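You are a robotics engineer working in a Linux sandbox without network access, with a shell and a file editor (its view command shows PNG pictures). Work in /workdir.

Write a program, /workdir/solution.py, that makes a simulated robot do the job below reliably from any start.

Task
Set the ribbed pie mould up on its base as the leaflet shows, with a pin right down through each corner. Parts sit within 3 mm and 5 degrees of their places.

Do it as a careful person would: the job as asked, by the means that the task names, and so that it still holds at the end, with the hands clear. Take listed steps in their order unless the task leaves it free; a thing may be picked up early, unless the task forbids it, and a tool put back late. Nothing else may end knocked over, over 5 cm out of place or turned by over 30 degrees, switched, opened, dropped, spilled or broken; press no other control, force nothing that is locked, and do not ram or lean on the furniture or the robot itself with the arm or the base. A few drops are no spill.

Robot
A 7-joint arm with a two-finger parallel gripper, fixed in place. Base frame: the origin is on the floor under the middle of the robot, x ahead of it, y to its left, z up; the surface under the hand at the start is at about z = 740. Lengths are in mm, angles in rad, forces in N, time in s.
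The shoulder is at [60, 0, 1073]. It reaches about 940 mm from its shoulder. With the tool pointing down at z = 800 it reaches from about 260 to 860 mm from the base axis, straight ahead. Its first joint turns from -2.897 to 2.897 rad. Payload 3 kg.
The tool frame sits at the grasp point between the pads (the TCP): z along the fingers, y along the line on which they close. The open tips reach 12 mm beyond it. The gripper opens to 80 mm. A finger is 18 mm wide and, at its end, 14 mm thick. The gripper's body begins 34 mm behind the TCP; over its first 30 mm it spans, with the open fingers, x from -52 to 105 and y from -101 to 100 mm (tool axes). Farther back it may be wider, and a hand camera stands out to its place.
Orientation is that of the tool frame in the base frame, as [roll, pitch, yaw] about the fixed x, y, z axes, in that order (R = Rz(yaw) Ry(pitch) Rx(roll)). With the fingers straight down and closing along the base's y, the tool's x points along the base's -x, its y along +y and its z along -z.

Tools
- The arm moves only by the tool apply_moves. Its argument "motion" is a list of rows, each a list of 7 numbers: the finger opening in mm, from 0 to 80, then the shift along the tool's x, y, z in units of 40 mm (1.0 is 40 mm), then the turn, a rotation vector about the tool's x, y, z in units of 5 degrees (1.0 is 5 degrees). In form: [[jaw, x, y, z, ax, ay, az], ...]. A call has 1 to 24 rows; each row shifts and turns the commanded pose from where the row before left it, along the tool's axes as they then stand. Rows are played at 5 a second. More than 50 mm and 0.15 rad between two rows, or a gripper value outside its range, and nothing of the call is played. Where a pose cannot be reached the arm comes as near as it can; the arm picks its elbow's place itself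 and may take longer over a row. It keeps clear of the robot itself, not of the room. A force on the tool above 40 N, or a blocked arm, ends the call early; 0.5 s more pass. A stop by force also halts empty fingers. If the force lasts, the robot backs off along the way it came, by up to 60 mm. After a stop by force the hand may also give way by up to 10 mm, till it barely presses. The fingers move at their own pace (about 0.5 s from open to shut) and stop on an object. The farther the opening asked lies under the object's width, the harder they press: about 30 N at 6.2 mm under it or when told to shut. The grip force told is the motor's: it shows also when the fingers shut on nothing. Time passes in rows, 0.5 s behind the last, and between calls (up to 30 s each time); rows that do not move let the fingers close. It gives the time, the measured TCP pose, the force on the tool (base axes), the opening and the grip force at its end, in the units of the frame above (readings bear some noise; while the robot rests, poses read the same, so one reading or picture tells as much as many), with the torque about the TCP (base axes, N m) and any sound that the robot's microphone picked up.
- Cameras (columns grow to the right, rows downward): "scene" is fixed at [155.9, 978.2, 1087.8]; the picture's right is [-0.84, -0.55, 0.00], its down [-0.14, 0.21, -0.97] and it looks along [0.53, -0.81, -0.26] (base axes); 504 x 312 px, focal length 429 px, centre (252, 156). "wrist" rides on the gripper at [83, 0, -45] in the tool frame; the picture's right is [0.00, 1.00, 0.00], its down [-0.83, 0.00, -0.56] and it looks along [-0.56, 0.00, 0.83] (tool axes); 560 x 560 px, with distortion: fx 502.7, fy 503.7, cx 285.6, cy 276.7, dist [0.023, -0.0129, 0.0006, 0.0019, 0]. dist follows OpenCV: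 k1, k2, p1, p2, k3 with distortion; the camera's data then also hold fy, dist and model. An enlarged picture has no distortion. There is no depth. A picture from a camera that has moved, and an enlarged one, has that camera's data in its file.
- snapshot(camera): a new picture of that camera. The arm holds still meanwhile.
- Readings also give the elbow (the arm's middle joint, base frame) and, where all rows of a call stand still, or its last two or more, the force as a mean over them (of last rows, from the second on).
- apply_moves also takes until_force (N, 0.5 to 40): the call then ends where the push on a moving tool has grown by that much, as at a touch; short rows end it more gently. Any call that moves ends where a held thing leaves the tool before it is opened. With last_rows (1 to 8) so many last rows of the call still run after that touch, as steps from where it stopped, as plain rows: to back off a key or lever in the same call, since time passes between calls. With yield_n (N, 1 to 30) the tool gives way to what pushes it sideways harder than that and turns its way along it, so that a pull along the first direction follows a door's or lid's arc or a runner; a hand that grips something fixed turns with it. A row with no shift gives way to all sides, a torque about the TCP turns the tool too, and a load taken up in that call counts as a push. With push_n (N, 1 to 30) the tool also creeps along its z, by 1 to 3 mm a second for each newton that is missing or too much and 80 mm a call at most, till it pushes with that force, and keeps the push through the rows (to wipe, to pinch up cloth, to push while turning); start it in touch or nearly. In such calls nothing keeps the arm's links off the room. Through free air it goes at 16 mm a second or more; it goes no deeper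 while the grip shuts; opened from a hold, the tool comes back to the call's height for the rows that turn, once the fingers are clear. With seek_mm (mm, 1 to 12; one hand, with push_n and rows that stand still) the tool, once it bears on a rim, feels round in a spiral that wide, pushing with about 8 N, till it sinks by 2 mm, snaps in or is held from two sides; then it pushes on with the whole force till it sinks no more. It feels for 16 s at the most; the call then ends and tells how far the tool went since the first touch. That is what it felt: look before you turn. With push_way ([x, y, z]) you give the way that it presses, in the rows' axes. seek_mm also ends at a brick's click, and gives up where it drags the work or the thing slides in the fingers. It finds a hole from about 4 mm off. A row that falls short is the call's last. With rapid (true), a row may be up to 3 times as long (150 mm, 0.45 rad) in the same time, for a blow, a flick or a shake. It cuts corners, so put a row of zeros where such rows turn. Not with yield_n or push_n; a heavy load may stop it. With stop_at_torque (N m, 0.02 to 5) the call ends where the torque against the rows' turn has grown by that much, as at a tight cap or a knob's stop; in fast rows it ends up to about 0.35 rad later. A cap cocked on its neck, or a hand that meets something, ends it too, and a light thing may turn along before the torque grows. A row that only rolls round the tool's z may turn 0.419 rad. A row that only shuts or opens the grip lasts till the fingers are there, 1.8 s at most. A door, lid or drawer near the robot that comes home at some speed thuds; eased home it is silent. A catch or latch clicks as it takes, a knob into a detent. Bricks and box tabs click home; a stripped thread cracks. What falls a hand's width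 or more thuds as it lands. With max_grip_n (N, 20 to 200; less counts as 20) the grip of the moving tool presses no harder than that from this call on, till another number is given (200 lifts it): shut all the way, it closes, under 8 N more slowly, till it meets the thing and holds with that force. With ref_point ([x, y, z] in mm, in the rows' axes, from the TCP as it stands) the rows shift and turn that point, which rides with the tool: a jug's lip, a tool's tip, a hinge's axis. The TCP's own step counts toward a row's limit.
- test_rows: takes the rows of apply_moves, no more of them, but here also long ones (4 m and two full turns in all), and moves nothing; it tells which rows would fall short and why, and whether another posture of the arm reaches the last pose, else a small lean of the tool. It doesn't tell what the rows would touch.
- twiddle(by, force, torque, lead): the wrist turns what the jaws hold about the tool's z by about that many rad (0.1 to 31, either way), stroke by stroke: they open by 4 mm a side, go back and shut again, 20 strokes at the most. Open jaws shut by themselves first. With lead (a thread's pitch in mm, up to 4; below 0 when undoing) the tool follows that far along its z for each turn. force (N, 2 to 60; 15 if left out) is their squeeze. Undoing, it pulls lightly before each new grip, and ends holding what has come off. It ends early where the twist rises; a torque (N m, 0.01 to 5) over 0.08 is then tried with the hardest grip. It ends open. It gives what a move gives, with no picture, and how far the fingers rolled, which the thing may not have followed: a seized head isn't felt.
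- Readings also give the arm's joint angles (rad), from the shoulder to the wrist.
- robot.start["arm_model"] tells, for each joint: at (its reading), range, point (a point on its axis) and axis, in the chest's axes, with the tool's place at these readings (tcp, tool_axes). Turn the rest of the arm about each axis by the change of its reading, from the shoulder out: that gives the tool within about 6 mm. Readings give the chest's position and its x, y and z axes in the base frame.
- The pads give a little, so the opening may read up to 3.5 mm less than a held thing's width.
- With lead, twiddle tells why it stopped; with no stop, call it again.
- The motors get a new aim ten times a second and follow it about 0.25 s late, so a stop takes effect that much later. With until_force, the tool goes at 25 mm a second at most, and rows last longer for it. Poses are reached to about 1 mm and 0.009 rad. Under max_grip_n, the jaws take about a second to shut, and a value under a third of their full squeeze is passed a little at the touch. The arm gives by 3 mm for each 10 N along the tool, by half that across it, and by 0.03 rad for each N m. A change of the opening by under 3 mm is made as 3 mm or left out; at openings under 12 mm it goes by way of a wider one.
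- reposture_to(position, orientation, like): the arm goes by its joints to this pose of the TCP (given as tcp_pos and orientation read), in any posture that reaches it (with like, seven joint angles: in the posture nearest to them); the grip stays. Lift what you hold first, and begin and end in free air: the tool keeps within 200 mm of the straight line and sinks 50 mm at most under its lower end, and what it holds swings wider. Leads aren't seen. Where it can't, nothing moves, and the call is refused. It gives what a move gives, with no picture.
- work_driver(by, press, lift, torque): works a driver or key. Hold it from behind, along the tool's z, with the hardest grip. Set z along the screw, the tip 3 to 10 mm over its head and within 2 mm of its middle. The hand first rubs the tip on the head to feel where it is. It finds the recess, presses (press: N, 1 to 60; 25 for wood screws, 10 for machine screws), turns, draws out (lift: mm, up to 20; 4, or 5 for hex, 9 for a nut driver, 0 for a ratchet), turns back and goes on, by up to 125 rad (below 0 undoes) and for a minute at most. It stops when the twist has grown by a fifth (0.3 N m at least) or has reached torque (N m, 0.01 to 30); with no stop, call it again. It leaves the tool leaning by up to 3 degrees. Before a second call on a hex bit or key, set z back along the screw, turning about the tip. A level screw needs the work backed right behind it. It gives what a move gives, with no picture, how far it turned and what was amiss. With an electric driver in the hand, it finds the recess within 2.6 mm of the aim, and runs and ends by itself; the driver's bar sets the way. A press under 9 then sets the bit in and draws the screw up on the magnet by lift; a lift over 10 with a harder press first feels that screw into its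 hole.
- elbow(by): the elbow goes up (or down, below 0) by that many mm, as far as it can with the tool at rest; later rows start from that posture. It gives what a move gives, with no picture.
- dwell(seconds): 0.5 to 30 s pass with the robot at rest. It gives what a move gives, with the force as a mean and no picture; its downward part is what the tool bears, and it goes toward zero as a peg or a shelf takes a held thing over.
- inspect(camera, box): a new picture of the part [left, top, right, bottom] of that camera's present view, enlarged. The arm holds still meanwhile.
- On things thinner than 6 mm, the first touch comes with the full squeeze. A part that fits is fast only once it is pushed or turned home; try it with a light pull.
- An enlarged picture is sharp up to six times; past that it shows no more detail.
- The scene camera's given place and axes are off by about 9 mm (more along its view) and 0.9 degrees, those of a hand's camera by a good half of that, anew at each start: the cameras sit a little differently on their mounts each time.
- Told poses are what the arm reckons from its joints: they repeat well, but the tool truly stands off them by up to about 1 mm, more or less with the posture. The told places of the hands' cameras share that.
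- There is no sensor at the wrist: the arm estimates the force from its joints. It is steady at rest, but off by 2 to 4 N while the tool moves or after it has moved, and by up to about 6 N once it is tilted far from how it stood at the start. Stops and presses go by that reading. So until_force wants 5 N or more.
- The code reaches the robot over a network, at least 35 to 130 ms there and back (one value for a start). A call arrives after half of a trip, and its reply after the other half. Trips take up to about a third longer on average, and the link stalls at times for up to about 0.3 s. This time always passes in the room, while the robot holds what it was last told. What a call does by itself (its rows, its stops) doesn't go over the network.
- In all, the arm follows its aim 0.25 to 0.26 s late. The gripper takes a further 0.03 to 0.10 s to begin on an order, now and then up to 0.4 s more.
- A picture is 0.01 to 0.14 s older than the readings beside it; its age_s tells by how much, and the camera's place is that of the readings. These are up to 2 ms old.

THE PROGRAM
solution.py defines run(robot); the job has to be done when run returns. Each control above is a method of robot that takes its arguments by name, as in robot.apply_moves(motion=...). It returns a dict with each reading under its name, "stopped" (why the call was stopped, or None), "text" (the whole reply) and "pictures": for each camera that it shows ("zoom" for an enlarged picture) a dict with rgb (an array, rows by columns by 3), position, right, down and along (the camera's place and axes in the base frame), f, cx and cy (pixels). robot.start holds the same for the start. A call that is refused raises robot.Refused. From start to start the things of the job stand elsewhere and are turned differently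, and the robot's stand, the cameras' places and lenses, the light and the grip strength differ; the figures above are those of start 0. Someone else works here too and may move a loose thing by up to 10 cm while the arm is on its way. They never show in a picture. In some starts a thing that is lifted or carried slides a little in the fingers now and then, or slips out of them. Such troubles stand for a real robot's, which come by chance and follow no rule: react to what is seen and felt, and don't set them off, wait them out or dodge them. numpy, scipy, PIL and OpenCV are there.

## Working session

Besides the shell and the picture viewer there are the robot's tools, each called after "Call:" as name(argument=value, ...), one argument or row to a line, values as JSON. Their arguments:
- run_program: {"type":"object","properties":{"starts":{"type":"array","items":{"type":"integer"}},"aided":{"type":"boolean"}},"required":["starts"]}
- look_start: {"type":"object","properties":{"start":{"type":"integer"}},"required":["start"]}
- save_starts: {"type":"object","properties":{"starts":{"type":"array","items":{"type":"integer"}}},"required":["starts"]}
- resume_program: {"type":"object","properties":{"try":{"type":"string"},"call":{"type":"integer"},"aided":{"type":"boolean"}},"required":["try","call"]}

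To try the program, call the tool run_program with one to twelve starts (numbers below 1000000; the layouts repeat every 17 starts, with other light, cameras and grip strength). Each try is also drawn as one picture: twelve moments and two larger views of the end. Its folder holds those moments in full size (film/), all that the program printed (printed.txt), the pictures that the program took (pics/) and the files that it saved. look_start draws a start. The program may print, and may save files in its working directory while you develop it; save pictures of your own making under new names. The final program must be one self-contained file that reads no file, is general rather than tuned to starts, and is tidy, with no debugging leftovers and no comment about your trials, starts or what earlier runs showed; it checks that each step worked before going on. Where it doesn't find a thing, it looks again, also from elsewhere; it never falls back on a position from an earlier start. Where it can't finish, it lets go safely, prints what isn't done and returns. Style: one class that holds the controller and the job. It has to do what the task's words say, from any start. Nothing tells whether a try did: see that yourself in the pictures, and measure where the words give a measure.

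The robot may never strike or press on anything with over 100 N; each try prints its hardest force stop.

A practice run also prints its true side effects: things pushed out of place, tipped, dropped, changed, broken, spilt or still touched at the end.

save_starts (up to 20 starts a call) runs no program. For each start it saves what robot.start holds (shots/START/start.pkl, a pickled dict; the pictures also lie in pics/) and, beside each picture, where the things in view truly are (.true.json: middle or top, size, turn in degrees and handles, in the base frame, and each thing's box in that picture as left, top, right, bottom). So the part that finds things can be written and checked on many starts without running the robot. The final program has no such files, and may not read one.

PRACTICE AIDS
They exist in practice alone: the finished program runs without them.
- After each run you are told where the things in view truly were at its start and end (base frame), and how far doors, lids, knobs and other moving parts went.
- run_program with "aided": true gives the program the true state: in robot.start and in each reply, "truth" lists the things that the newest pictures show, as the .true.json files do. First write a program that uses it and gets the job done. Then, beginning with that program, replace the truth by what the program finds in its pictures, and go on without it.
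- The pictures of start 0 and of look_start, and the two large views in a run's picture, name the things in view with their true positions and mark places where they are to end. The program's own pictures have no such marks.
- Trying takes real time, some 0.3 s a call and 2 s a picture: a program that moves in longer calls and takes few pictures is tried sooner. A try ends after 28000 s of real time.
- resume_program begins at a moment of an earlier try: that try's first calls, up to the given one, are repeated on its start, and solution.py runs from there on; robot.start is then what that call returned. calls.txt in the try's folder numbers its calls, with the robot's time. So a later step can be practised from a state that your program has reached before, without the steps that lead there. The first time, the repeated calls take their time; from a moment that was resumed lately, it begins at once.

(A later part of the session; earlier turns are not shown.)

```bash
cd /workdir && cat dev/p3_find.py dev/p4_plan.py
```

```text
# ---------------------------------------------------------------- finding things

def hue(view):
    """How warm each pixel's colour is: the log of red over blue."""
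    smooth = cv2.GaussianBlur(view.rgb, (0, 0), 1.0)
    return np.log((smooth[..., 0] + 8) / (smooth[..., 2] + 8))


def clear_of_fingers(view):
    """The mask of the pixels that the fingers don't cover."""
    mask = np.ones(view.rgb.shape[:2], np.uint8)
    for low, high in finger_boxes(view.opening):
        corners = np.array(np.meshgrid(*zip(low, high))).reshape(3, -1).T
        hull = cv2.convexHull(project(view, apply(view.tool, corners)).clip(-5000, 5000).astype(np.int32))
        cv2.fillConvexPoly(mask, hull, 0)
    return mask > 0


def patches(view, mask, z, least):
    """The mask's patches of at least so many mm2, each as the smallest rectangle round it at height z."""
    mask = cv2.morphologyEx((mask & clear_of_fingers(view)).astype(np.uint8), cv2.MORPH_OPEN, np.ones((5, 5)))
    found = []
    for contour in cv2.findContours(mask, cv2.RETR_EXTERNAL, cv2.CHAIN_APPROX_NONE)[0]:
        rim = on_plane(view, contour[:, 0], z)[:, :2].astype(np.float32)
        area = cv2.contourArea(rim)
        if area >= least:
            middle, (a, b), angle = cv2.minAreaRect(rim)
            found.append(Record(pose=upright((*middle, TABLE_Z), angle * DEG + (a < b) * np.pi / 2),
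                                size=np.array([max(a, b), min(a, b)]), area=area))
    return sorted(found, key=lambda patch: -patch.area)


def base_patches(view):
    """Dark blue patches that may be the base or a part of it."""
    light, warmth = view.rgb.mean(2), hue(view)
    bright = light > np.percentile(light, 70)
    mask = (light < 0.62 * np.median(light[bright])) & (warmth < np.median(warmth[bright]) - 0.4)
    return [p for p in patches(view, mask, TABLE_Z + BASE_TOP, 2500) if p.size[0] < 290 and p.size[1] < 175]


def whole_base(view, z):
    """The base, where the picture shows all of it, else None."""
    for patch in base_patches(view):
        if np.all(np.abs(patch.size / BASE_HALF / 2 - 1) < 0.18):
            patch.pose[2, 3] = z
            found = fit([view], base_outline, patch.pose, (20, 20, 20, 0, 0, 0.2), (12, 6, 3, 1.5))
            if found.support > 0.55:
                return found.pose
    return None


def plan_view(view, image, z, step):
    """The image as from straight above, on a grid at height z: (its points, the values, which are in view)."""
    corners = on_plane(view, list(product((0, image.shape[1]), (0, image.shape[0]))), z)
    eye = view.pose[:3, 3]
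    low, high = [np.clip(f(corners[:, :2], 0), eye[:2] - 520, eye[:2] + 520) for f in (np.min, np.max)]
    grid = np.stack(np.meshgrid(np.arange(low[0], high[0], step), np.arange(low[1], high[1], step), [z]), -1)[:, :, 0]
    pixels = project(view, grid).astype(np.float32)
    valid = inside(view, pixels, 6) & (cv2.remap(clear_of_fingers(view).astype(np.uint8), pixels, None, 0) > 0)
    return grid, cv2.remap(image.astype(np.float32), pixels, None, cv2.INTER_LINEAR), valid


def bores(view, z):
    """Places at height z where the picture shows a dark spot of a bore's size, the clearest first."""
    grid, plan, valid = plan_view(view, np.log(view.rgb.mean(2) + 15), z, 0.8)
    plan = cv2.GaussianBlur(plan, (0, 0), 1.1)
    ring = np.stack([np.roll(plan, (round(6 * np.sin(a)), round(6 * np.cos(a))), (0, 1))
                     for a in np.arange(10) * np.pi / 5])
    depth = cv2.GaussianBlur(np.partition(ring, 1, axis=0)[1] - plan, (0, 0), 0.8)
    peaks = (depth == cv2.dilate(depth, np.ones((9, 9)))) & (depth > 0.2) & valid
    return grid[peaks][np.argsort(-depth[peaks])][:60]


def glint(view, T, kind):
    """For points along a wall's bead: whether they are in view, and how surely a bright line runs there."""
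    points = apply(T, line((2 - kind.half, 0, BEAD_Z + 1), (kind.half - 2, 0, BEAD_Z + 1), 24)[:, 0])
    across = unit(np.cross(T[:3, 0], points - view.pose[:3, 3]))
    pixels = project(view, points[:, None] + across[:, None] * np.arange(-5, 5.1, 0.5)[:, None])
    profile = sample(tone(view), pixels)[..., 2]
    height = profile[:, 6:15].max(1) - np.maximum(profile[:, :8].min(1), profile[:, 13:].min(1))
    seen = inside(view, pixels[:, 10], 3) & ~behind_fingers(view, points)
    return seen, seen * np.clip((height - 0.05) / 0.12, 0, 1)


def wall_likeness(kind, views, fits):
    """From 0 to 1, how well the pictures show both mouths of a wall and both halves of its bead."""
    x, z = np.concatenate([f.points for f in fits]).T[::2]
    hits = np.concatenate([f.hits for f in fits])
    mouth = (np.abs(x) > kind.half + 0.1) & (z > kind.tube[1] - SINK_DEPTH - 0.1)
    seen, bright = np.sum([glint(view, f.pose, kind) for view, f in zip(views, fits)], 0).reshape(2, 2, -1).sum(2)
    parts = [hits[piece].sum() / (piece.sum() + 4) for piece in (mouth & (x < 0), mouth & (x > 0))]
    return np.prod(np.r_[parts, bright / (seen + 1)] + 0.02) ** 0.25


def walls_in(views, kind, z, others):
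    """The walls of this kind that stand at height z in these pictures, the likeliest first."""
    spots = [(spot, view) for view in views for spot in bores(view, z + kind.tube[1] - SINK_DEPTH)
             if not behind_things(others, view, spot)]
    places = np.array([spot for spot, _ in spots]).reshape(-1, 3)
    outline, found = wall_outline(kind), []
    apart = np.abs(length(places[:, None] - places) - 2 * kind.span)
    for i, j in zip(*np.nonzero(np.triu(apart < 2 + kind.span / 40))):
        way = places[j] - places[i]
        guess = upright((*(places[i] + way / 2)[:2], z), np.arctan2(way[1], way[0]))
        pair = [spots[i][1]] if spots[i][1] is spots[j][1] else [spots[i][1], spots[j][1]]
        fits = [fit([view], outline, guess, (1.5, 1.5, 0.5, 0, 0, 0.02), (1.2, 0.7)) for view in pair]
        found.append(Record(kind=kind, pose=guess, likeness=wall_likeness(kind, pair, fits)))
    walls = []
    for wall in sorted(found, key=lambda wall: -wall.likeness):
        if wall.likeness > 0.48 and all(length(wall.pose[:3, 3] - other.pose[:3, 3]) > 18 for other in walls):
            walls.append(wall)
    return walls


def table_colour(view):
    """The usual (warmth, light) of a picture that shows mostly the table."""
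    light = view.rgb.mean(2)
    bright = light > np.percentile(light, 40)
    return np.median(hue(view)[bright]), np.median(light[bright])


def leaflet_in(views, warmth):
    """The leaflet, or None: a straight border from table to paper, with print on the paper behind it."""
    best, best_score = None, 0.5
    grid = np.stack(np.meshgrid(np.arange(-210, 211, 6.0), [0], np.arange(20, 130, 6.0)), -1).reshape(-1, 3)
    rim = line((-600, 0, 0), (600, 0, 0), 241)[:, 0]
    maps = []
    for view in views:
        light, pale = cv2.GaussianBlur(view.rgb.mean(2), (0, 0), 1), hue(view) < warmth - 0.13
        top = np.percentile(light, 90)
        maps.append(np.stack([pale & (light > 0.7 * top), ~pale, light < 0.4 * top, clear_of_fingers(view)], -1).astype(np.float32))

    def shares(points):
        """How much of paper, table and print the pictures show at these points."""
        total = np.zeros(points.shape[:-1] + (4,))
        for view, kinds in zip(views, maps):
            pixels = project(view, points)
            seen = sample(kinds, pixels)
            total += seen * (seen[..., 3:] * inside(view, pixels)[..., None])
        return np.moveaxis(total[..., :3] / np.maximum(total[..., 3:], 1), -1, 0)

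    for view, kinds in zip(views, maps):
        paper = cv2.morphologyEx((kinds[..., 0] * kinds[..., 3]).astype(np.uint8), cv2.MORPH_OPEN, np.ones((3, 3)))
        lines = cv2.HoughLinesP(cv2.Canny(paper * 255, 50, 100), 1, 0.5 * DEG, 70, minLineLength=130, maxLineGap=12)
        for ends in [] if lines is None else lines.reshape(-1, 2, 2)[:12]:
            a, b = on_plane(view, ends, TABLE_Z)
            if np.cross(b - a, view.pose[:3, 3] - a)[2] > 0:
                a, b = b, a
            T = upright((a + b) / 2, np.arctan2(*(b - a)[1::-1]))
            sheet = T @ pose(turn=(-SHEET_LEAN, 0, 0))
            border = shares(apply(sheet, rim + 5 * EZ))[0] * shares(apply(T, rim - 8 * EY))[1]
            run = np.convolve(border, np.ones(85), "same")
            middle = rim[np.flatnonzero(run >= run.max() - 0.5)].mean(0)
            paper_share, _, print_share = shares(apply(sheet, grid + middle)).mean(1)
            score = run.max() / 85 * min(paper_share / 0.4, 1) * min(print_share / 0.08, 1)
            if score > best_score:
                best, best_score = Record(kind=LEAFLET, pose=sheet @ pose(middle)), score
    return best


def orange(view):
    """A picture that is bright where the colour is as strong as that of the holder's wood or of brass."""
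    if not hasattr(view, "orange"):
        smooth = cv2.GaussianBlur(view.rgb, (0, 0), 0.8)
        view.orange = ((smooth[..., 0] - smooth[..., 2]) / (smooth[..., 0] + smooth[..., 2] + 20))[..., None]
    return view.orange


holder_outline = box_outline(HOLDER_HALF, HOLDER_TOP, -1)


def holder_in(views, warmth, z):
    """The pin holder, or None: an orange block of the right size."""
    found = []
    for view in views:
        red, green = np.moveaxis(cv2.GaussianBlur(view.rgb[..., :2], (0, 0), 1), -1, 0)
        for patch in patches(view, (hue(view) > warmth + 0.45) & (green > 0.42 * red), z + 0.7 * HOLDER_TOP, 5000):
            if 150 < patch.size[0] < 240 and patch.size[1] < 130:
                patch.pose[2, 3] = z
                found.append(fit([view], holder_outline, patch.pose, (20, 20, 1, 0, 0, 0.2), (25, 15, 8, 3, 1.5), orange))
    found = [f for f in found if f.support > 0.5]
    return Record(kind=HOLDER, pose=max(found, key=lambda f: f.hits.sum()).pose) if found else None


def pins_in(view, holder):
    """The pins that stand in the holder, each with its lean along the row of holes."""
    pins = []
    for x in HOLDER_HOLES:
        ring = fit([view], ring_outline, holder.pose @ pose((x, 0, RING_Z)), (3, 2, 0.5, 0, 0, 0.1), (4, 2, 1), orange)
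        if ring.support > 0.4:
            aside = apply(inv(holder.pose), ring.pose[:3, 3])[0] - x
            lean = aside / (RING_Z - 0.6 * HOLDER_TOP)
            pins.append(Record(kind=PIN, pose=holder.pose @ pose((x + aside, 0, RING_Z), (0, lean, 0))))
    return pins


def fit_lying(views, part, reaches, others):
    """Measures a part that lies about flat."""
    if part.kind is PIN:
        return fit(views, pin_outline, part.pose, (5, 3, 5, 0.1, 0.1, 0.02), reaches, orange, others)
    return fit(views, flat_outline(part.kind), part.pose, (5, 4, 5, 0.15, 0.1, 0.06), reaches, tone, others)


def lying_in(view, kind, warmth, z, others):
    """Parts of this kind that may lie at about the height z: patches of their colour and shape, the likeliest first."""
    light, step = view.rgb.mean(2), 1.5
    if kind is PIN:
        colour = np.clip((hue(view) - warmth - 0.25) / 0.25, 0, 1)
    else:
        colour = np.clip((warmth - 0.06 - hue(view)) / 0.08, 0, 1) * (light > 0.4 * np.percentile(light, 75))
    grid, plan, valid = plan_view(view, colour, z + kind.rest, step)
    plan *= valid
    plan[plan > 0] *= ~behind_things(others, view, grid[plan > 0])
    ticks = np.arange(-72, 73) * step
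    local = apply(inv(lying(kind, (0, 0, 0), 0)), np.stack(np.meshgrid(ticks, ticks, [0]), -1)[:, :, 0])
    shape = np.any([np.all((local >= low) & (local <= high), -1) for low, high in kind.boxes], 0).astype(np.float32)
    band = cv2.dilate(shape, np.ones((13, 13))) - cv2.dilate(shape, np.ones((3, 3)))
    stencil = shape / shape.sum() - band / band.sum()
    found = []
    for degrees in range(0, 360, 4):
        turned = cv2.warpAffine(stencil, cv2.getRotationMatrix2D((72, 72), -degrees, 1), stencil.shape)
        _, likeness, _, (column, row) = cv2.minMaxLoc(cv2.filter2D(plan, -1, turned, borderType=cv2.BORDER_CONSTANT))
        found.append(Record(kind=kind, pose=lying(kind, grid[row, column], degrees * DEG), likeness=likeness))
    parts = []
    for part in sorted(found, key=lambda part: -part.likeness):
        if part.likeness > 0.35 and all(length(middle_of(part) - middle_of(other)) > 30
                                        or part.pose[:3, 2] @ other.pose[:3, 2] < 0.8 for other in parts):
            parts.append(part)
    return parts[:6]


# ---------------------------------------------------------------- reach, room and paths

HALF_TURN = upright((0, 0, 0), np.pi)
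FLAT_PITCHES = (0, 15, -15, 28)


def azimuth(point):
    return np.arctan2(point[1] - SHOULDER[1], point[0] - SHOULDER[0])


def polar(T):
    """A tool pose as [azimuth, radius, height, heading from the azimuth, lean], all seen from the shoulder."""
    lean, heading = lean_and_heading(T)
    around = azimuth(T[:3, 3])
    return np.r_[around, length((T[:3, 3] - SHOULDER)[:2]), T[2, 3], 45 * DEG + wrap(heading - around - 45 * DEG), lean]


def from_polar(q):
    T = pose(turn=q[4:]) @ hand((0, 0, 0), q[0] + q[3])
    T[:3, 3] = SHOULDER[0] + q[1] * np.cos(q[0]), SHOULDER[1] + q[1] * np.sin(q[0]), q[2]
    return T


def spare_reach(T):
    """About how many mm the tool is from the nearest limit of the arm's stretch or of the wrist's roll."""
    way = T[:3, 3] - 207 * T[:3, 2] - SHOULDER
    along = way @ T[:3, 2]
    stretch = np.hypot(along, length(way - along * T[:3, 2]) - 88)
    return min(715 - stretch, stretch - 235, 2 * (160 - abs(polar(T)[3] / DEG - 45)))


def cloud(things):
    """Points all over these things."""
    points = [np.zeros((1, 3))]
    for thing in things:
        for low, high in thing.kind.boxes:
            axes = [np.linspace(a, b, 2 + int((b - a) / 10)) for a, b in zip(low, high)]
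            points.append(apply(thing.pose, np.stack(np.meshgrid(*axes), -1).reshape(-1, 3)))
    return np.concatenate(points)


def gap(T, boxes, points):
    """The least distance of the points from boxes that are given in the frame T."""
    local = apply(inv(T), points)
    return min(length(np.maximum(np.maximum(low - local, local - high), 0)).min() for low, high in boxes)


def strain(T, opening, points, room=14.0):
    """0 for a pose with reach and room to spare; it grows as they dwindle, to infinity."""
    reach = spare_reach(T)
    possible = reach > 0 and apply(T, HAND_CORNERS)[:, 2].min() > TABLE_Z + BASE_TOP + 2
    free = gap(T, HAND_BOXES + finger_boxes(opening), points) if possible else 0
    return np.inf if free < 2 else 8 * (max(0, 1 - reach / 20) ** 2 + max(0, 1 - free / room) ** 2)


def easiest(places, held, opening, points):
    """The place that the hand gets to most easily with a part held so: (strain, place)."""
    options = [(place.cost + sum(strain(shifted(place.pose, above * EZ) @ inv(held), opening, points) for above in (0, 80)),
                place) for place in places]
    return min(options, key=lambda option: option[0], default=(np.inf, None))


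def straight(start, goal, step):
    """Poses on the straight line from start to goal, at most step mm apart."""
    change = inv(start) @ goal
    count = int(np.ceil(max(length(change[:3, 3]) / step, length(turn_of(change)) / 0.08, 1e-6)))
    return [start @ pose(change[:3, 3] * s, turn_of(change) * s) for s in np.arange(1, count + 1) / count]


def arched(start, goal, rise, pull):
    """Poses from start to goal; the hand crosses over rise mm above the higher one and pull mm nearer to the robot."""
    first, last = polar(start), polar(goal)
    stations = np.array([first, first, last, last])
    stations[1:3, 2] = max(first[2], last[2]) + rise
    farthest = max(max(first[1], last[1]) - pull, 400)
    stations[1:3, 1] = np.minimum(stations[1:3, 1], farthest)
    poses = []
    for a, b in zip(stations, stations[1:]):
        d = b - a
        way = length(np.array([d[0] * max(a[1], b[1]), d[1], d[2]]))
        count = int(np.ceil(max(way / 42, (abs(d[0] + d[3]) + length(d[4:])) / 0.14)))
        poses += [from_polar(a + d * k / count) for k in range(1, count + 1)]
    return poses or [goal]


def both_ways(values):
    return sorted({sign * value for value in values for sign in (1, -1)})


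def grips(kind):
    """The ways to grip a standing part, the best first: its cost, the hand's pose on it, and its own in the hand."""
    ways = []
    for (i, offset), (j, height), pitch, roll in product(
            enumerate(kind.offsets), enumerate(kind.heights), both_ways(kind.pitches), both_ways(kind.rolls)):
        place = (-offset, 0, height)
        cost = 0.3 * i + 0.8 * j + abs(pitch) / 6 + abs(roll) / kind.rolls[1] * 0.6
        ways += [Record(cost=cost, hand=turn @ hand(place, 0, pitch * DEG, roll * DEG),
                        held=inv(hand(place, 0, pitch * DEG))) for turn in (np.eye(4), HALF_TURN)]
    return sorted(ways, key=lambda way: way.cost)


def on_tips(point, heading, pitch):
    """The tool pose that has the lowest edge of the fingertips at this point."""
    return hand(point, heading, pitch * DEG) @ pose((6 * np.sign(pitch), 0, -FINGER_TIP))


def flat_grips(kind):
    """The same for a lying part: across a pin's ring, or between the foot and the bead of a wall."""
    offsets = (0,) if kind is PIN else both_ways(np.arange(0, kind.half - 15, 10))
    ways = []
    for offset, heading, pitch in product(offsets, (0, np.pi), FLAT_PITCHES):
        T = inv(lying(kind, (0, 0, 0), 0)) @ on_tips((offset, 0, 1 - kind.rest), heading + (kind is PIN) * np.pi / 2, pitch)
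        ways.append(Record(cost=abs(offset) / 25 + abs(pitch) / 8, hand=T, held=inv(T)))
    return sorted(ways, key=lambda way: way.cost)
```

```bash
cd /workdir && sed -n 1,400p dev/p5_job.py
```

```text
# ---------------------------------------------------------------- the job

ORDER = (END, SIDE, PIN)
GRASP_MARGIN, RELEASE_MARGIN = 20.0, 12.0
MOST_SETBACKS, MOST_STEPS = 12, 60


class MouldJob:
    """The controller and the job.  A step that goes wrong raises RuntimeError; the job then looks anew and goes on."""

    def __init__(self, robot):
        self.robot = robot
        self.note(robot.start)
        self.jaw = 80.0
        self.mount = np.eye(4)
        self.camera = inv(self.tool) @ camera_pose(robot.start["pictures"]["wrist"])
        self.base = self.leaflet = self.holder = self.held = self.warmth = self.last_seen = None
        self.table = TABLE_Z
        self.loose, self.fallen, self.homes = [], [], []
        # A slot's place is where its part belongs, its pose where that was seen (None while empty), on the base.
        self.slots = [Record(kind=kind, place=upright(at, yaw), pose=None) for kind, at, yaw in (
            [(END, (x, 0, GROOVE_FLOOR), np.pi / 2) for x in (-CORNER_X, CORNER_X)]
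            + [(SIDE, (0, y, GROOVE_FLOOR), 0) for y in (-CORNER_Y, CORNER_Y)]
            + [(PIN, (x, y, GROOVE_FLOOR + PIN_LENGTH), 0) for x in (-CORNER_X, CORNER_X) for y in (-CORNER_Y, CORNER_Y)])]

    # ------------------------------------------------------------ what is known

    def fitted(self):
        return [slot for slot in self.slots if slot.pose is not None]

    def empty(self, kind):
        return [slot for slot in self.slots if slot.kind is kind and slot.pose is None]

    def at_hand(self, kind):
        return [part for part in self.loose if part.kind is kind]

    def unseen(self):
        """The kinds of which a part is not accounted for."""
        return [kind for kind in ORDER if sum(part.kind is kind for part in self.loose + self.fallen) < len(self.empty(kind))]

    def forget(self, part):
        self.last_seen = middle_of(part)
        self.loose, self.fallen = ([other for other in parts if other is not part] for parts in (self.loose, self.fallen))

    def around(self, but=None):
        """All that is known to stand or lie about, besides the mould."""
        return [thing for thing in self.loose + self.fallen + [self.holder, self.leaflet] if thing and thing is not but]

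    def things(self, but=None):
        return self.around(but) + [Record(kind=slot.kind, pose=self.base @ slot.pose) for slot in self.fitted() if slot is not but]

    def obstacles(self, but=None):
        return cloud(self.things(but) + ([] if self.base is None else [Record(kind=BASE, pose=self.base)]))

    def load(self):
        return [Record(kind=self.held.kind, pose=self.tool @ self.held.pose)] if self.held else []

    def off_base(self, point):
        """How far the point is outside the base, seen from above."""
        return length(np.maximum(np.abs(apply(inv(self.base), point)[:2]) - BASE_HALF, 0))

    def far_out(self, point):
        """A cost that grows as the point leaves the part of the table on which the things stood."""
        marks = [T[:2, 3] for T in self.homes + [thing.pose for thing in (self.holder, self.leaflet) if thing]]
        corners = apply(self.base, [(x, y, 0) for x in both_ways(BASE_HALF[:1]) for y in both_ways(BASE_HALF[1:])])[:, :2]
        hull = cv2.convexHull(np.float32(marks + list(corners)))
        return (max(0, -cv2.pointPolygonTest(hull, (float(point[0]), float(point[1])), True)) / 40) ** 2

    # ------------------------------------------------------------ moving

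    def note(self, reply):
        self.tool = pose(reply["tcp_pos"], Rotation.from_euler("xyz", reply["orientation"]).as_rotvec())
        self.opening, self.joints = reply["opening"], np.array(reply["joint angles"])

    def play(self, poses, **options):
        """Takes the tool through these poses; tells whether something stopped it."""
        steps = [inv(a) @ b for a, b in zip([self.tool] + poses, poses)]
        rows = [[self.jaw] + np.r_[step[:3, 3] / 40, turn_of(step) / (5 * DEG)].tolist() for step in steps]
        for first in range(0, len(rows), 24):
            reply = self.robot.apply_moves(motion=rows[first:first + 24], **options)
            self.note(reply)
            if self.held and self.opening < 1.0:
                name, self.held, self.last_seen = self.held.kind.name, None, np.r_[self.tool[:2, 3], self.table]
                raise RuntimeError(f"the {name} slipped out of the fingers")
            if reply["stopped"]:
                return True
        return False

    def glide(self, goal, step=25.0, **options):
        return self.play(straight(self.tool, goal, step), **options)

    def rise(self, by, step=25.0, **options):
        return self.glide(shifted(self.tool, by * EZ), step, **options)

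    def jaws(self, opening):
        self.jaw = opening
        self.play([self.tool] * 3)

    def travel(self, goal):
        """Goes to goal by the lowest path that keeps the hand and its load off everything; tells whether it got there."""
        points = self.obstacles()

        def room(T):
            free = gap(T, HAND_BOXES + finger_boxes(max(self.jaw, self.opening)), points)
            return min(free, gap(T @ self.held.pose, self.held.kind.boxes, points)) if self.held else free

        wanted = min(20, room(self.tool) - 2, room(goal) - 2)
        best, best_margin = None, -np.inf
        for rise, pull in sorted(product((0, 40, 90, 160), (0, 60, 130, 220)), key=sum):
            poses = arched(self.tool, goal, rise, pull)
            margin = min(min(room(T) - wanted, spare_reach(T) - min(0, spare_reach(self.tool))) for T in poses)
            if margin > best_margin:
                best, best_margin = poses, margin
            if margin >= 0:
                break
        if self.play(best):
            raise RuntimeError("the hand was stopped on its way")
        if 2.5 < length(self.tool[:3, 3] - goal[:3, 3]) < 30:
            self.glide(goal)
        return length(self.tool[:3, 3] - goal[:3, 3]) < 5

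    def reach(self, goal):
        if not self.travel(goal):
            raise RuntimeError("the arm did not get where it was sent")

    def straighten(self):
        """Brings the elbow back over the arm's plane, before its drift winds a joint up.  For an empty hand, high up."""
        like = self.joints.copy()
        like[[0, 2, 4]] = azimuth(self.tool[:3, 3]), 0, 0
        if abs(self.joints[2]) > 0.35 and not self.held:
            with suppress(self.robot.Refused):
                self.note(self.robot.reposture_to(position=self.tool[:3, 3].tolist(), like=like.tolist(),
                                                  orientation=Rotation.from_matrix(self.tool[:3, :3]).as_euler("xyz").tolist()))

    def settle(self, goal, points, tolerance=0.35, shake=2.0):
        """Corrects the pose until these points of the tool frame are where goal puts them.

        The joints stick, so each correction comes down from a little aside.
        """
        for _ in range(6):
            error = apply(self.tool, points) - apply(goal, points)
            if length(error * (1, 1, 0.4)).max() < tolerance:
                return
            aside = shifted(goal, (shake, shake, 4)) @ upright((0, 0, 0), 0.01 * shake)
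            self.play(straight(self.tool, aside, 25) + [shifted(goal, 3 * EZ), goal])

    def touch_down(self, goal):
        """Comes down to where goal should touch, and eases off; tells whether the touch was at about that height."""
        touched = (self.glide(shifted(goal, 8 * EZ), 10, until_force=10)
                   or self.glide(shifted(goal, -10 * EZ), 1.2, until_force=6))
        self.rise(1.0)
        return touched and self.tool[2, 3] < goal[2, 3] + 4

    # ------------------------------------------------------------ looking

    def look(self):
        return view_of(self.robot.snapshot(camera="wrist")["pictures"]["wrist"], self.mount, self.camera, self.opening)

    def look_from(self, T):
        if self.travel(T):
            self.straighten()
        return self.look()

    def aimed(self, point, distance, heading, pitch):
        """The tool pose from which the camera looks at the point."""
        T = hand((0, 0, 0), heading, pitch * DEG)
        return shifted(T, point - apply(T @ self.camera, distance * EZ))

    def look_at(self, point, distance, headings, pitches):
        """Takes a picture of the point from the first of these directions that is open."""
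        self.jaw = self.jaw if self.held else 80.0
        points = self.obstacles()
        poses = [self.aimed(point, distance + more, heading, pitch)
                 for more in (0, 40, 90) for heading in headings for pitch in pitches]
        return self.look_from(min(poses, key=lambda T: strain(T, self.jaw, points, 30)))

    def look_down_at(self, point):
        return self.look_at(point, 340, [azimuth(point)], (14, 7, 0, -7))

    def look_across(self, T, height, distance, pitches):
        """Takes a picture of an oblong thing from one of its long sides."""
        middle = T[:3, 3] + height * EZ
        headings = sorted((yaw_of(T) + turn for turn in (np.pi / 2, -np.pi / 2)),
                          key=lambda heading: abs(wrap(heading - azimuth(middle))))
        return self.look_at(middle, distance, headings, pitches)

    def sweep(self, middle, stagger=0.0):
        """Yields pictures from high up, on a near and a far arc about this azimuth."""
        self.jaw = 80.0
        near = [(turn, 400, 12) for turn in (52, 18, -18, -52)]
        far = [(turn, 650, 5) for turn in (-44, -22, 0, 22, 44)]
        for turn, radius, pitch in near + far:
            heading = middle + (turn + stagger) * DEG
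            yield self.look_from(hand(SHOULDER + radius * level(heading), heading, pitch * DEG))

    def find_base(self):
        """Seeks the empty base until a picture shows all of it."""
        start = azimuth(self.tool[:3, 3])
        for view in chain([self.look()], *(self.sweep(start + turn * DEG) for turn in (-20, 40, -80))):
            for patch in base_patches(view)[:2]:
                for _ in range(3):
                    if not 250 < length((patch.pose[:3, 3] - SHOULDER)[:2]) < 950:
                        break
                    close = self.look_at(patch.pose[:3, 3], 410, [azimuth(patch.pose[:3, 3])], (8, 0))
                    base = whole_base(close, self.table)
                    if base is not None:
                        self.warmth = table_colour(close)[0]
                        return base
                    patch = (base_patches(close) or [patch])[0]
        raise RuntimeError("the base was not found")

    def calibrate(self):
        """Finds how the camera sits on the hand, from pictures that show the base in different places."""
        base = self.find_base()
        views, seats = [], []
        for self.jaw, turn, pitch, distance, aside in (
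                (60, 0, 0, 410, 90), (30, -70, 8, 390, 0), (60, 0, 26, 350, -80),
                (30, 0, 12, 380, 90), (60, 70, 8, 390, -80), (30, 130, 22, 380, 0)):
            heading = azimuth(base[:3, 3]) + turn * DEG
            views.append(self.look_from(self.aimed(base[:3, 3] + aside * level(heading + np.pi / 2), distance, heading, pitch)))
            seats.append(inv(self.tool) @ views[-1].told)
        seat = pose(np.mean(seats, 0)[:3, 3], turn_of(np.mean(seats, 0)))
        for view in views:
            view.tool = view.told @ inv(seat)
        mount, base, error = fit_mount(views, base, self.mount)
        if error > 0.6:
            raise RuntimeError("the pictures of the base don't agree")
        self.mount, self.camera, self.base, self.table = mount, seat @ mount, base, base[2, 3]

    def note_walls(self, views):
        """Adds the standing walls in these pictures to the loose parts, in place of those thought to be there."""
        screens = [thing for thing in (self.leaflet, self.holder) if thing]
        for kind in (END, SIDE):
            taken = [self.base @ slot.pose for slot in self.fitted() if slot.kind is kind]
            walls = [wall for height in (0, (GROOVE_FLOOR + BASE_TOP) / 2)
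                     for wall in walls_in(views, kind, self.table + height, screens)
                     if (self.off_base(wall.pose[:3, 3]) > 0) == (height == 0)
                     and all(length(wall.pose[:2, 3] - T[:2, 3]) > 25 for T in taken)]
            known = [part for part in self.at_hand(kind)
                     if all(length(part.pose[:3, 3] - wall.pose[:3, 3]) > 18 for wall in walls)]
            self.loose = [part for part in self.loose if part.kind is not kind] + (walls + known)[:len(self.empty(kind))]

    def note_holder(self, views):
        """Takes the holder's place over from these pictures, with its pins; tells whether they show it."""
        holder = holder_in(views, self.warmth, self.table)
        if holder and self.holder:
            if holder.pose[:3, 0] @ self.holder.pose[:3, 0] < 0:
                holder.pose = holder.pose @ HALF_TURN
            self.move_holder(holder.pose)
        elif holder:
            self.holder = holder
            self.loose += [Record(kind=PIN, pose=holder.pose @ pose((x, 0, RING_Z))) for x in HOLDER_HOLES]
        return holder is not None

    def move_holder(self, T):
        change = T @ inv(self.holder.pose)
        for thing in [self.holder] + [pin for pin in self.at_hand(PIN) if self.off_base(pin.pose[:3, 3]) > 0]:
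            thing.pose = change @ thing.pose

    def count_pins(self):
        """Looks which pins stand in the holder."""
        view = self.look_across(self.holder.pose, 60, 290, (0, -6, 6))
        if not self.note_holder([view]):
            self.survey()
            view = self.look_across(self.holder.pose, 60, 290, (0, -6, 6))
            if not self.note_holder([view]):
                raise RuntimeError("the pin holder was not found")
        self.loose = [part for part in self.loose if part.kind is not PIN or self.off_base(part.pose[:3, 3]) == 0]
        self.loose += pins_in(view, self.holder)

    def note_fallen(self, views):
        """Seeks the parts that are not accounted for among what lies flat in these pictures, and looks closer."""
        for kind in self.unseen():
            guesses = [(fit_lying([view], guess, (6, 3, 1.5, 1), self.things()), guess) for view in views
                       for guess in lying_in(view, kind, self.warmth, self.table, self.things())]
            for rough, part in sorted(guesses, key=lambda pair: -pair[0].support * pair[1].likeness)[:3]:
                if rough.support > 0.3 and kind in self.unseen() and all(
                        length(middle_of(part) - middle_of(other)) > 15 for other in self.fallen):
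                    part.pose, spot = rough.pose, middle_of(part)
                    close = [self.look_at(spot, 270, [azimuth(spot) + turn * DEG], (14, 7, 0, -7)) for turn in (-35, 55)]
                    found = fit_lying(close, part, (8, 4, 2, 1, 0.6), self.things())
                    if found.support > 0.45:
                        part.pose = found.pose
                        self.fallen.append(part)

    def note_all(self, views):
        self.note_holder(views)
        self.note_walls(views)
        self.note_fallen(views)

    def survey(self):
        """Looks the table over for the leaflet, the pin holder and the parts that are still needed."""
        for stagger in (0, 12, -30, 32):
            views = list(self.sweep(azimuth(self.base[:3, 3]), stagger))
            self.leaflet = leaflet_in(views, self.warmth) or self.leaflet
            self.note_all(views)
            if not self.unseen():
                break
        self.homes = self.homes or [part.pose for part in self.loose if part.kind is not PIN]

    def seek(self):
        """Looks for the parts that are not accounted for: where one was last seen, then all over the table."""
        if self.last_seen is not None:
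            self.note_all([self.look_down_at(self.last_seen)])
            if PIN in self.unseen() and self.holder:
                self.count_pins()
        if self.unseen():
            self.survey()

    def track_base(self, view, walls=False):
        """Measures the base, alone or with its walls; tells whether it is still about where it was."""
        outline, others = (mould_outline(self.fitted()), self.around()) if walls else (base_outline, self.things())
        found = fit([view], outline, self.base, (4, 4, 0.7, 0, 0, 0.03), (6, 3, 1.5, 0.8, 0.5), others=others + self.load())
        edges = [np.abs(found.points[:, axis]) > BASE_HALF[axis] - 1 for axis in (0, 1)]
        there = found.support > 0.4 and all(found.hits[edge].sum() >= 0.3 * (edge.sum() - 6) for edge in edges)
        if there:
            self.base = found.pose
        return there

    def refind_base(self):
        """Seeks the base from above, round where it was."""
        old = self.base
        for aside in (0, 80, -80):
            view = self.look_down_at(old[:3, 3] + aside * level(azimuth(old[:3, 3]) + np.pi / 2))
            if self.track_base(view):
                return
            for patch in base_patches(view):
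                yaw = yaw_of(old) + wrap(yaw_of(patch.pose) - yaw_of(old), np.pi)
                rough = upright((*patch.pose[:2, 3], self.table), yaw)
                self.base = fit([view], base_outline, rough, (20, 20, 1, 0, 0, 0.2), (25, 12, 6, 3)).pose
                if self.track_base(view):
                    return
            self.base = old
        raise RuntimeError("the base is no longer where it was")

    def seated(self, slot, view):
        """The pose on the base of the part that the picture shows in this slot, or None."""
        guess = self.base @ slot.place
        if slot.kind is PIN:
            found = fit([view], ring_outline, guess, (2, 0.7, 2, 0, 0, 0.05), (5, 2.5, 1.2, 0.6), orange)
            there = found.support > 0.3
        else:
            found = best_fit([view], wall_outline(slot.kind, BASE_TOP), guess, [pose((0, y, 0)) for y in (0, -1.2, 1.2)],
                             (1, 1, 0.3, 0.005, 0.005, 0.015), (2, 1, 0.5, 0.4), others=self.things(but=slot))
            seen, bright = glint(view, found.pose, slot.kind)
            there = found.support + bright.sum() / (seen.sum() + 1) > 0.95
        return inv(self.base) @ found.pose if there and length(found.pose[:3, 3] - guess[:3, 3]) < 4 else None

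    def check(self):
        """Looks whether all that was put in sits in its place, and measures it anew."""
        doubtful = self.fitted()
        for pitches in ((14, 6, 0), (0, -8), (26, 20)):
            view = self.look_across(self.base, 30, 290, pitches)
            if not self.track_base(view):
                self.refind_base()
                continue
            seats = [(slot, self.seated(slot, view)) for slot in doubtful]
            doubtful = [slot for slot, seat in seats if seat is None]
            for slot, seat in seats:
                slot.pose = slot.pose if seat is None else seat
            if not doubtful:
                return view
        for slot in doubtful:
            slot.pose, self.last_seen = None, self.base[:3, 3]
        raise RuntimeError("not all parts sit where they were put")

    # ------------------------------------------------------------ picking a part up

    def open_slots(self, kind):
        """The empty slots, each either way round, as places for a part."""
        return [Record(pose=self.base @ slot.place @ turn, cost=0, slot=slot, on_base=slot.place @ turn)
                for slot in self.empty(kind) for turn in (np.eye(4), HALF_TURN)]

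    def free_spots(self, kind):
        """Places where a part can stand and wait: where the walls stood, or the holder's empty holes."""
        if kind is PIN:
            spots = [self.holder.pose @ pose((x, 0, RING_Z)) for x in HOLDER_HOLES]
            points = cloud(self.at_hand(PIN) + self.fallen)
        else:
            spots = [T @ pose((0, aside, 0)) for T in self.homes for aside in (0, -50, 50)]
            points = self.obstacles()
        return [Record(pose=T @ turn, cost=self.far_out(T[:3, 3])) for T in spots
                if gap(T, kind.boxes, points) > 15 for turn in (np.eye(4), HALF_TURN)]

    def shows(self, kind, held):
        """Whether the camera sees the far tube of a wall that is held so."""
        mouth = apply(inv(self.camera) @ held, (-kind.span, 0, kind.tube[1]))
        return mouth[2] > 30 and -0.36 < mouth[1] / mouth[2] < 0.2

    def plan_grip(self, parts, places):
        """Chooses one of these like parts, and a grip with which it can be taken and brought to one of the places."""
        kind, flat = parts[0].kind, lies(parts[0].pose)
        width = kind.width if flat else kind.thickness
        clouds = [(part, self.obstacles(but=part), cloud([part])) for part in parts]
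        best, least = None, np.inf
        for grip in flat_grips(kind) if flat else grips(kind):
            if grip.cost < least and (flat or kind is PIN or self.shows(kind, grip.held)):
                for (part, points, own), margin in product(clouds, (GRASP_MARGIN - 2, 9) if flat else (GRASP_MARGIN,)):
```

```bash
cd /workdir && sed -n 400,780p dev/p5_job.py
```

```text
                for (part, points, own), margin in product(clouds, (GRASP_MARGIN - 2, 9) if flat else (GRASP_MARGIN,)):
                    T = part.pose @ grip.hand
                    total = grip.cost + sum(strain(shifted(T, by * EZ), width + margin, points) for by in (0, 45, 90))
                    total += (GRASP_MARGIN - margin) / 2
                    if total < least and gap(T, HAND_BOXES, own) > 5:
                        total += easiest(places, grip.held, width + RELEASE_MARGIN, points)[0]
                        if total < least:
                            best, least = Record(part=part, grip=grip, width=width, opening=width + margin), total
        return best

    def remeasure(self, part):
        """Measures a loose part from close by, and makes sure that it is still there."""
        view = self.look()
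        if lies(part.pose):
            found = fit_lying([view], part, (4, 2, 1, 0.5), self.things(but=part))
            there, part.pose = found.support > 0.3, found.pose
        elif part.kind is not PIN:
            found = best_fit([view], wall_outline(part.kind), part.pose, [pose((0, y, 0)) for y in (0, -3, 3)],
                             (3, 3, 1.5, 0, 0, 0.02), (3, 1.5, 0.8, 0.4), others=self.things(but=part))
            there, part.pose = found.support > 0.3, found.pose
        elif self.off_base(part.pose[:3, 3]) > 0:
            found = fit([view], holder_outline, self.holder.pose, (3, 3, 1, 0, 0, 0.02), (5, 2.5, 1.2), orange)
            there = found.support > 0.4
            self.move_holder(found.pose)
        else:
            on_base = inv(self.base) @ part.pose
            there, part.pose = self.track_base(view, walls=True), self.base @ on_base
        if not there:
            self.forget(part)
            raise RuntimeError(f"the {part.kind.name} is not where it was")

    def take(self, plan):
        """Grips a part as planned and lifts it."""
        part, grip, flat = plan.part, plan.grip, lies(plan.part.pose)
        self.jaw = plan.opening
        self.reach(shifted(part.pose @ grip.hand, 90 * EZ))
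        self.remeasure(part)
        free = not self.glide(shifted(part.pose @ grip.hand, 30 * EZ), 12, until_force=10)
        if free:
            self.remeasure(part)
            if flat:
                free = self.touch_down(shifted(part.pose @ grip.hand, -EZ))
            else:
                free = not self.glide(part.pose @ grip.hand, 12, until_force=10)
        if not free:
            self.forget(part)
            raise RuntimeError(f"the fingers met something on their way to the {part.kind.name}")
        if not flat:
            self.remeasure(part)
            self.settle(part.pose @ grip.hand, np.zeros((1, 3)), 0.6, 0)
        slack = inv(part.pose @ grip.hand) @ self.tool
        self.jaws(0.0)
        self.forget(part)
        if abs(self.opening - plan.width + 0.5) > 2:
            raise RuntimeError(f"the fingers did not close on the {part.kind.name}")
        self.held = Record(kind=part.kind, pose=shifted(grip.held, -slack[:3, 3] * (1, 0, 1)), width=plan.width)
        up = EZ if flat else (self.tool @ self.held.pose)[:3, 2]
        self.glide(shifted(self.tool, 35 * up), 10)
        self.glide(shifted(self.tool, (70 if part.kind is PIN else 50) * up))

    def pick(self, kind):
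        """Looks at the standing parts of this kind once more, and takes the handiest."""
        if kind is PIN:
            self.count_pins()
        else:
            plan = self.plan_grip(self.at_hand(kind), self.open_slots(kind))
            part = plan.part if plan else self.at_hand(kind)[0]
            view = self.look_down_at(part.pose[:3, 3] + 40 * EZ)
            self.forget(part)
            self.note_holder([view])
            self.note_walls([view])
        parts = [part for part in self.at_hand(kind) if self.off_base(part.pose[:3, 3]) < 30] or self.at_hand(kind)
        if len(self.at_hand(kind)) + len(self.fallen) < len(self.empty(kind)) and not parts:
            raise RuntimeError(f"the {kind.name} is not where it was")
        plan = parts and self.plan_grip(parts, self.open_slots(kind))
        if not plan:
            raise RuntimeError(f"no standing {kind.name} is within reach")
        self.take(plan)

    # ------------------------------------------------------------ putting it in

    def measure_held(self, view, changes, spread):
        """Measures how the part sits in the hand, trying these changes of how it was thought to sit."""
        kind, guess = self.held.kind, view.tool @ self.held.pose
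        if kind is PIN:
            found = best_fit([view], pin_outline, guess, changes, spread, (4, 2, 1.2, 0.6), orange)
        else:
            found = best_fit([view], wall_outline(kind), guess, changes, spread, (1.5, 0.7, 0.4, 0.25))
        if found.support > 0.3:
            self.held.pose = inv(view.tool) @ found.pose

    def measure(self):
        """Measures the held part, which may have slid, and the mould in one picture; None if the base has gone."""
        view = self.look()
        slides = [pose((0, 0, -by)) for by in (0, 3, 6, 9)]
        if self.held.kind is PIN:
            self.measure_held(view, slides, (0.5, 0.7, 0.7, 0.02, 0.02, 0))
        else:
            self.measure_held(view, slides + [pose((0, y, 0)) for y in (-1, 1)], (1.5, 0.7, 1.5, 0.01, 0.01, 0.006))
        return view if self.track_base(view, walls=True) else None

    def easiest(self, places):
        strain, place = easiest(places, self.held.pose, self.held.width + RELEASE_MARGIN, self.obstacles())
        if strain == np.inf:
            raise RuntimeError(f"there is no room to put the {self.held.kind.name} down")
        return place

    def holding_at(self, place, above, aside=0.0):
        """The tool pose that has the held part above this place on the base, and aside of it, outward."""
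        outward = unit(place[:3, 3] * (1, 1, 0))
        return self.base @ shifted(place, above * EZ + aside * outward) @ inv(self.held.pose)

    def hover(self, above, aside=0.0):
        """Brings the held part over a slot; gives the slot and the part's place on the base."""
        for _ in range(3):
            place = self.easiest(self.open_slots(self.held.kind))
            self.reach(self.holding_at(place.on_base, above, aside))
            if self.measure():
                return place.slot, place.on_base
            self.refind_base()
        raise RuntimeError("the base can't be made out")

    def height_over(self, place):
        return (inv(self.base) @ self.tool @ self.held.pose)[2, 3] - place[2, 3]

    def release(self):
        width, self.held = self.held.width, None
        self.jaws(min(80.0, width + RELEASE_MARGIN))
        self.rise(30, 10)
        self.rise(50)

    def put_wall(self):
        """Stands the held wall in the groove.  A side comes in from outside, between the tubes of the ends."""
        kind = self.held.kind
        aside = 14.0 if kind is SIDE else 0.0
        slot, place = self.hover(80, aside)
        place = shifted(place, 0.25 * unit(place[:3, 3] * (1, 1, 0)))
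        if kind is SIDE:
            tubes = np.concatenate([apply(end.pose, [(-END.span, 0, 20), (END.span, 0, 20)]) for end in self.slots[:2]])
            place[0, 3] = tubes[tubes[:, 1] * place[1, 3] > 0, 0].mean()
        clear = BASE_TOP - GROOVE_FLOOR + 3
        for _ in range(5):
            if self.glide(self.holding_at(place, clear + 4, aside), 12, until_force=10) or not self.measure():
                break
            self.settle(self.holding_at(place, clear, aside), apply(self.held.pose, [(-kind.span, 0, 0), (kind.span, 0, 0)]))
            if not aside or not self.glide(self.holding_at(place, clear), 2, until_force=8):
                self.rise(-self.height_over(place) - 5, 1, until_force=6)
            if self.height_over(place) < 3:
                slot.pose = place
                self.rise(1.0)
                return self.release()
            self.rise(clear + 1 - self.height_over(place), 4)
        self.glide(self.holding_at(place, self.height_over(place), aside), 4)
        raise RuntimeError(f"the {kind.name} did not go into the groove")

    def put_pin(self):
        """Pushes the held pin down through a corner."""
        slot, place = self.hover(WALL_TOP + 40)
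        for _ in range(5):
            self.glide(self.holding_at(place, WALL_TOP + 13), 12, until_force=10)
            view = self.measure()
            if not view:
                break
            corner = self.base @ pose((*place[:2, 3], GROOVE_FLOOR + WALL_TOP))
            mouth = fit([view], mouth_outline, corner, (1.5, 1.5, 0.3, 0, 0, 0), (2.5, 1.2, 0.6, 0.3), others=self.load())
            if mouth.support > 0.35:
                place[:2, 3] = apply(inv(self.base), mouth.pose[:3, 3])[:2]
            self.settle(self.holding_at(place, WALL_TOP + 5), apply(self.held.pose, [(0, 0, -PIN_LENGTH)]), 0.4)
            if not self.rise(5 - self.height_over(place), 3, until_force=10):
                self.rise(-self.height_over(place) - 5, 1, until_force=7)
            if self.height_over(place) < 3:
                slot.pose = place
                self.rise(1.0)
                return self.release()
            self.rise(WALL_TOP + 8 - self.height_over(place), 8)
        raise RuntimeError("the pin did not go down through the corner")

    def put_in(self):
        if self.held.kind is PIN:
            self.put_pin()
        else:
            self.put_wall()
        self.check()

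    # ------------------------------------------------------------ putting things right

    def set_aside(self):
        """Puts the held part down where it can wait."""
        kind, flat = self.held.kind, lies(self.tool @ self.held.pose)
        place = self.easiest(self.ramps(kind) if flat else self.free_spots(kind))
        goal = place.pose @ inv(self.held.pose)
        self.reach(shifted(goal, 85 * EZ))
        down = self.touch_down(goal)
        self.release()
        self.last_seen = place.pose[:3, 3]
        if down:
            (self.fallen if flat else self.loose).append(Record(kind=kind, pose=place.pose))

    def take_out(self, near):
        """Takes one of the parts that came last out of the mould again, the nearest to this point."""
        kind = self.fitted()[-1].kind
        slot = min((slot for slot in self.fitted() if slot.kind is kind),
                   key=lambda slot: length(apply(self.base, slot.place[:3, 3]) - near))
        part, slot.pose = Record(kind=kind, pose=self.base @ slot.pose), None
        self.loose.append(part)
        plan = self.plan_grip([part], self.free_spots(kind))
        if not plan:
            raise RuntimeError(f"the {kind.name} can't be taken out")
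        self.take(plan)
        self.set_aside()

    def ramps(self, kind, but=None):
        """Places where a part can lie with its foot toward an edge of the base, to be swung up about that edge."""
        points, places = cloud(self.things(but)), []
        for side, along, run in product(range(4), (0, 25, -25), (8,) if kind is PIN else (28, 60)):
            angle = yaw_of(self.base) + side * np.pi / 2
            out = level(angle)
            edge = self.base[:3, 3] + BASE_HALF[side % 2] * out + along * np.cross(EZ, out)
            at_edge, start = (lying(kind, edge + (kind.foot + by) * out + kind.rest * EZ, angle + np.pi / 2) for by in (0, run))
            place = Record(pose=start, out=out, run=run, cost=abs(along) / 50 + self.far_out(edge + (run + 85) * out))
            if kind is not PIN:
                place.upright = upright(edge + FOOT_HALF * out, angle + np.pi / 2)
                way = [(WALL_TOP + run + 8, 0), (WALL_TOP, 0), (45, 40), (7, 56)]
                pushes = [[on_tips(edge + (r + FINGER_HALF) * out + z * EZ, heading, 0) for r, z in way]
                          for heading in (angle, angle + np.pi)]
                cost, place.push = min(((sum(strain(T, 0, points) for T in poses), poses[0]) for poses in pushes),
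                                       key=lambda option: option[0])
                place.cost += cost + min(strain(place.upright @ grip.hand, kind.thickness + GRASP_MARGIN, points)
                                         for grip in grips(kind) if grip.cost < 1)
            if place.cost < np.inf and min(gap(T, kind.boxes, points) for T in (at_edge, start)) > 8:
                places.append(place)
        return places

    def swing_up(self, place, across, up):
        """Pushes a lying part against the base's edge and swings it upright: the tool goes so far across and up."""
        if not self.glide(shifted(self.tool, -(place.run + 20) * place.out), 2, until_force=8):
            raise RuntimeError("the base's edge was not met")
        start, lift = self.tool, 0.4 * up
        self.play([start] * 4 + straight(start, shifted(start, lift * EZ), 1.6), push_n=8,
                  push_way=(-place.out @ start[:3, :3]).tolist())
        lean, heading = lean_and_heading(start)
        top = start[:3, 3] - across * place.out + up * EZ
        first, rest = np.arcsin(lift / up), (self.tool[:3, 3] - top) @ place.out
        poses = [shifted(pose(turn=lean * np.cos(angle) / np.cos(first)) @ hand((0, 0, 0), heading),
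                         top + rest * np.cos(angle) / np.cos(first) * place.out - up * (1 - np.sin(angle)) * EZ)
                 for angle in np.linspace(first, np.pi / 2, 21)[1:]]
        if self.play(poses, until_force=20):
            raise RuntimeError("the part jammed on its way up")

    def stand_up(self, plan):
        """Takes a fallen part to the base's edge and stands it up there.  A pin then goes straight to its corner."""
        kind = plan.part.kind
        self.take(plan)
        place = self.easiest(self.ramps(kind))
        self.reach(shifted(place.pose @ inv(self.held.pose), 85 * EZ))
        self.touch_down(place.pose @ inv(self.held.pose))
        self.last_seen = place.pose[:3, 3]
        if kind is PIN:
            ring = self.held.pose[:3, 3]
            turned = inv(hand((0, 0, 0), lean_and_heading(self.tool)[1])) @ upright((0, 0, 0), yaw_of(place.pose))
            self.swing_up(place, PIN_LENGTH - SHAFT_R, PIN_LENGTH)
            self.held.pose = shifted(turned, ring)
            self.glide(shifted(self.tool, 20 * (place.out + EZ)), 10)
            self.rise(85)
            self.measure_held(self.look(), [pose(turn=(0, tilt * DEG, 0)) for tilt in (0, -6, 6, -12, 12)],
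                              (1, 1.5, 1.5, 0.1, 0.1, 0.02))
            self.put_in()
        else:
            self.release()
            self.jaws(0.0)
            self.reach(shifted(place.push, 60 * EZ))
            if not self.touch_down(place.push):
                raise RuntimeError(f"the fingers did not get behind the {kind.name}")
            self.swing_up(place, WALL_TOP - FOOT_HALF - 1, 56)
            self.glide(shifted(self.tool, 8 * place.out), 4)
            self.rise(60)
            self.loose.append(Record(kind=kind, pose=place.upright))

    def plan_drag(self, part):
        """A pose with the fingertips on a fallen part, and a way to draw it to where it has more room; or None."""
        points, spot = self.obstacles(but=part), middle_of(part) + 2 * EZ
        tall = cloud(self.things(but=part))

        def room(by):
            return min(140, length((points - spot - by)[:, :2]).min())

        least = min(gap(part.pose, part.kind.boxes, tall) - 1, 5)
        ways = [far * level(turn * DEG) for turn in range(0, 360, 30) for far in (50, 100)]
        ways = [by for by in ways if room(by) > room(0) + 20 and all(
            gap(shifted(part.pose, s * by), part.kind.boxes, points if self.off_base(spot) > 15 else tall) > least
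            for s in (0.25, 0.5, 0.75, 1))]
        poses = [on_tips(spot, turn * DEG, pitch) for turn in range(0, 360, 30) for pitch in FLAT_PITCHES]
        poses = [(strain(T, 0, tall) + strain(shifted(T, 60 * EZ), 0, tall), T) for T in poses]
        options = [(cost + strain(shifted(T, by), 0, tall) + self.far_out(spot + by) - room(by) / 10, T, by)
                   for cost, T in poses if cost < np.inf for by in ways]
        cost, T, by = min(options, key=lambda option: option[0], default=(np.inf, None, None))
        return Record(part=part, hand=T, by=by) if cost < np.inf else None

    def drag(self, plan):
        self.jaws(0.0)
        self.reach(shifted(plan.hand, 90 * EZ))
        self.forget(plan.part)
        if self.touch_down(plan.hand):
            self.play([self.tool] * 3 + straight(self.tool, shifted(self.tool, plan.by), 5), push_n=6,
                      push_way=(-self.tool[2, :3]).tolist())
            self.last_seen = self.last_seen + plan.by
        self.rise(90)

    def rescue(self, part):
        """Does what can be done about a fallen part; tells whether there was something."""
        if part.kind is PIN and (self.empty(END) or self.empty(SIDE)) and self.off_base(middle_of(part)) > 30:
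            return False
        plan = self.plan_grip([part], self.ramps(part.kind, but=part))
        if plan:
            self.stand_up(plan)
        elif plan := self.plan_drag(part):
            self.drag(plan)
        elif self.fitted() and self.off_base(middle_of(part)) < 60:
            self.take_out(middle_of(part))
        else:
            return False
        return True

    def regroup(self):
        """After a setback: frees the hand, lifts it clear and looks the mould over."""
        if self.held:
            self.rise(max(0, self.table + 150 - self.tool[2, 3]), 10)
            self.set_aside()
        elif self.tool[2, 3] < self.table + 140:
            self.jaws(min(80.0, self.opening + RELEASE_MARGIN))
            self.rise(self.table + 140 - self.tool[2, 3], 15)
        if self.base is not None:
            view = self.check()
            if PIN in self.unseen():
                seats = [self.seated(slot, view) for slot in self.empty(PIN)]
                self.loose += [Record(kind=PIN, pose=self.base @ seat) for seat in seats if seat is not None]

    # ------------------------------------------------------------ the whole

    def advance(self):
        """Takes the next step toward the finished mould."""
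        if self.base is None:
            self.calibrate()
        if self.unseen():
            self.seek()
        kind = next(kind for kind in ORDER if self.empty(kind))
        if any(slot.kind.rank > kind.rank for slot in self.fitted()):
            self.take_out(apply(self.base, self.empty(kind)[0].place[:3, 3]))
        elif any(self.rescue(part) for part in self.fallen):
            pass
        elif self.at_hand(kind):
            self.pick(kind)
            self.put_in()
        else:
            raise RuntimeError(f"no {kind.name} was found that can be taken")

    def run(self):
        setbacks, troubled = 0, False
        for _ in range(MOST_STEPS):
            try:
                if troubled:
                    troubled = False
                    self.regroup()
                if len(self.fitted()) == len(self.slots) or setbacks >= MOST_SETBACKS:
                    break
                self.advance()
            except (RuntimeError, self.robot.Refused) as trouble:
                print(f"Setback: {trouble}.")
                setbacks, troubled = setbacks + 1, True
        left = [f"{len(self.empty(kind))} {kind.name}(s)" for kind in ORDER if self.empty(kind)]
        print(f"Not done: {', '.join(left)} not in place." if left else "The mould is set up.")


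def run(robot):
    MouldJob(robot).run()
```

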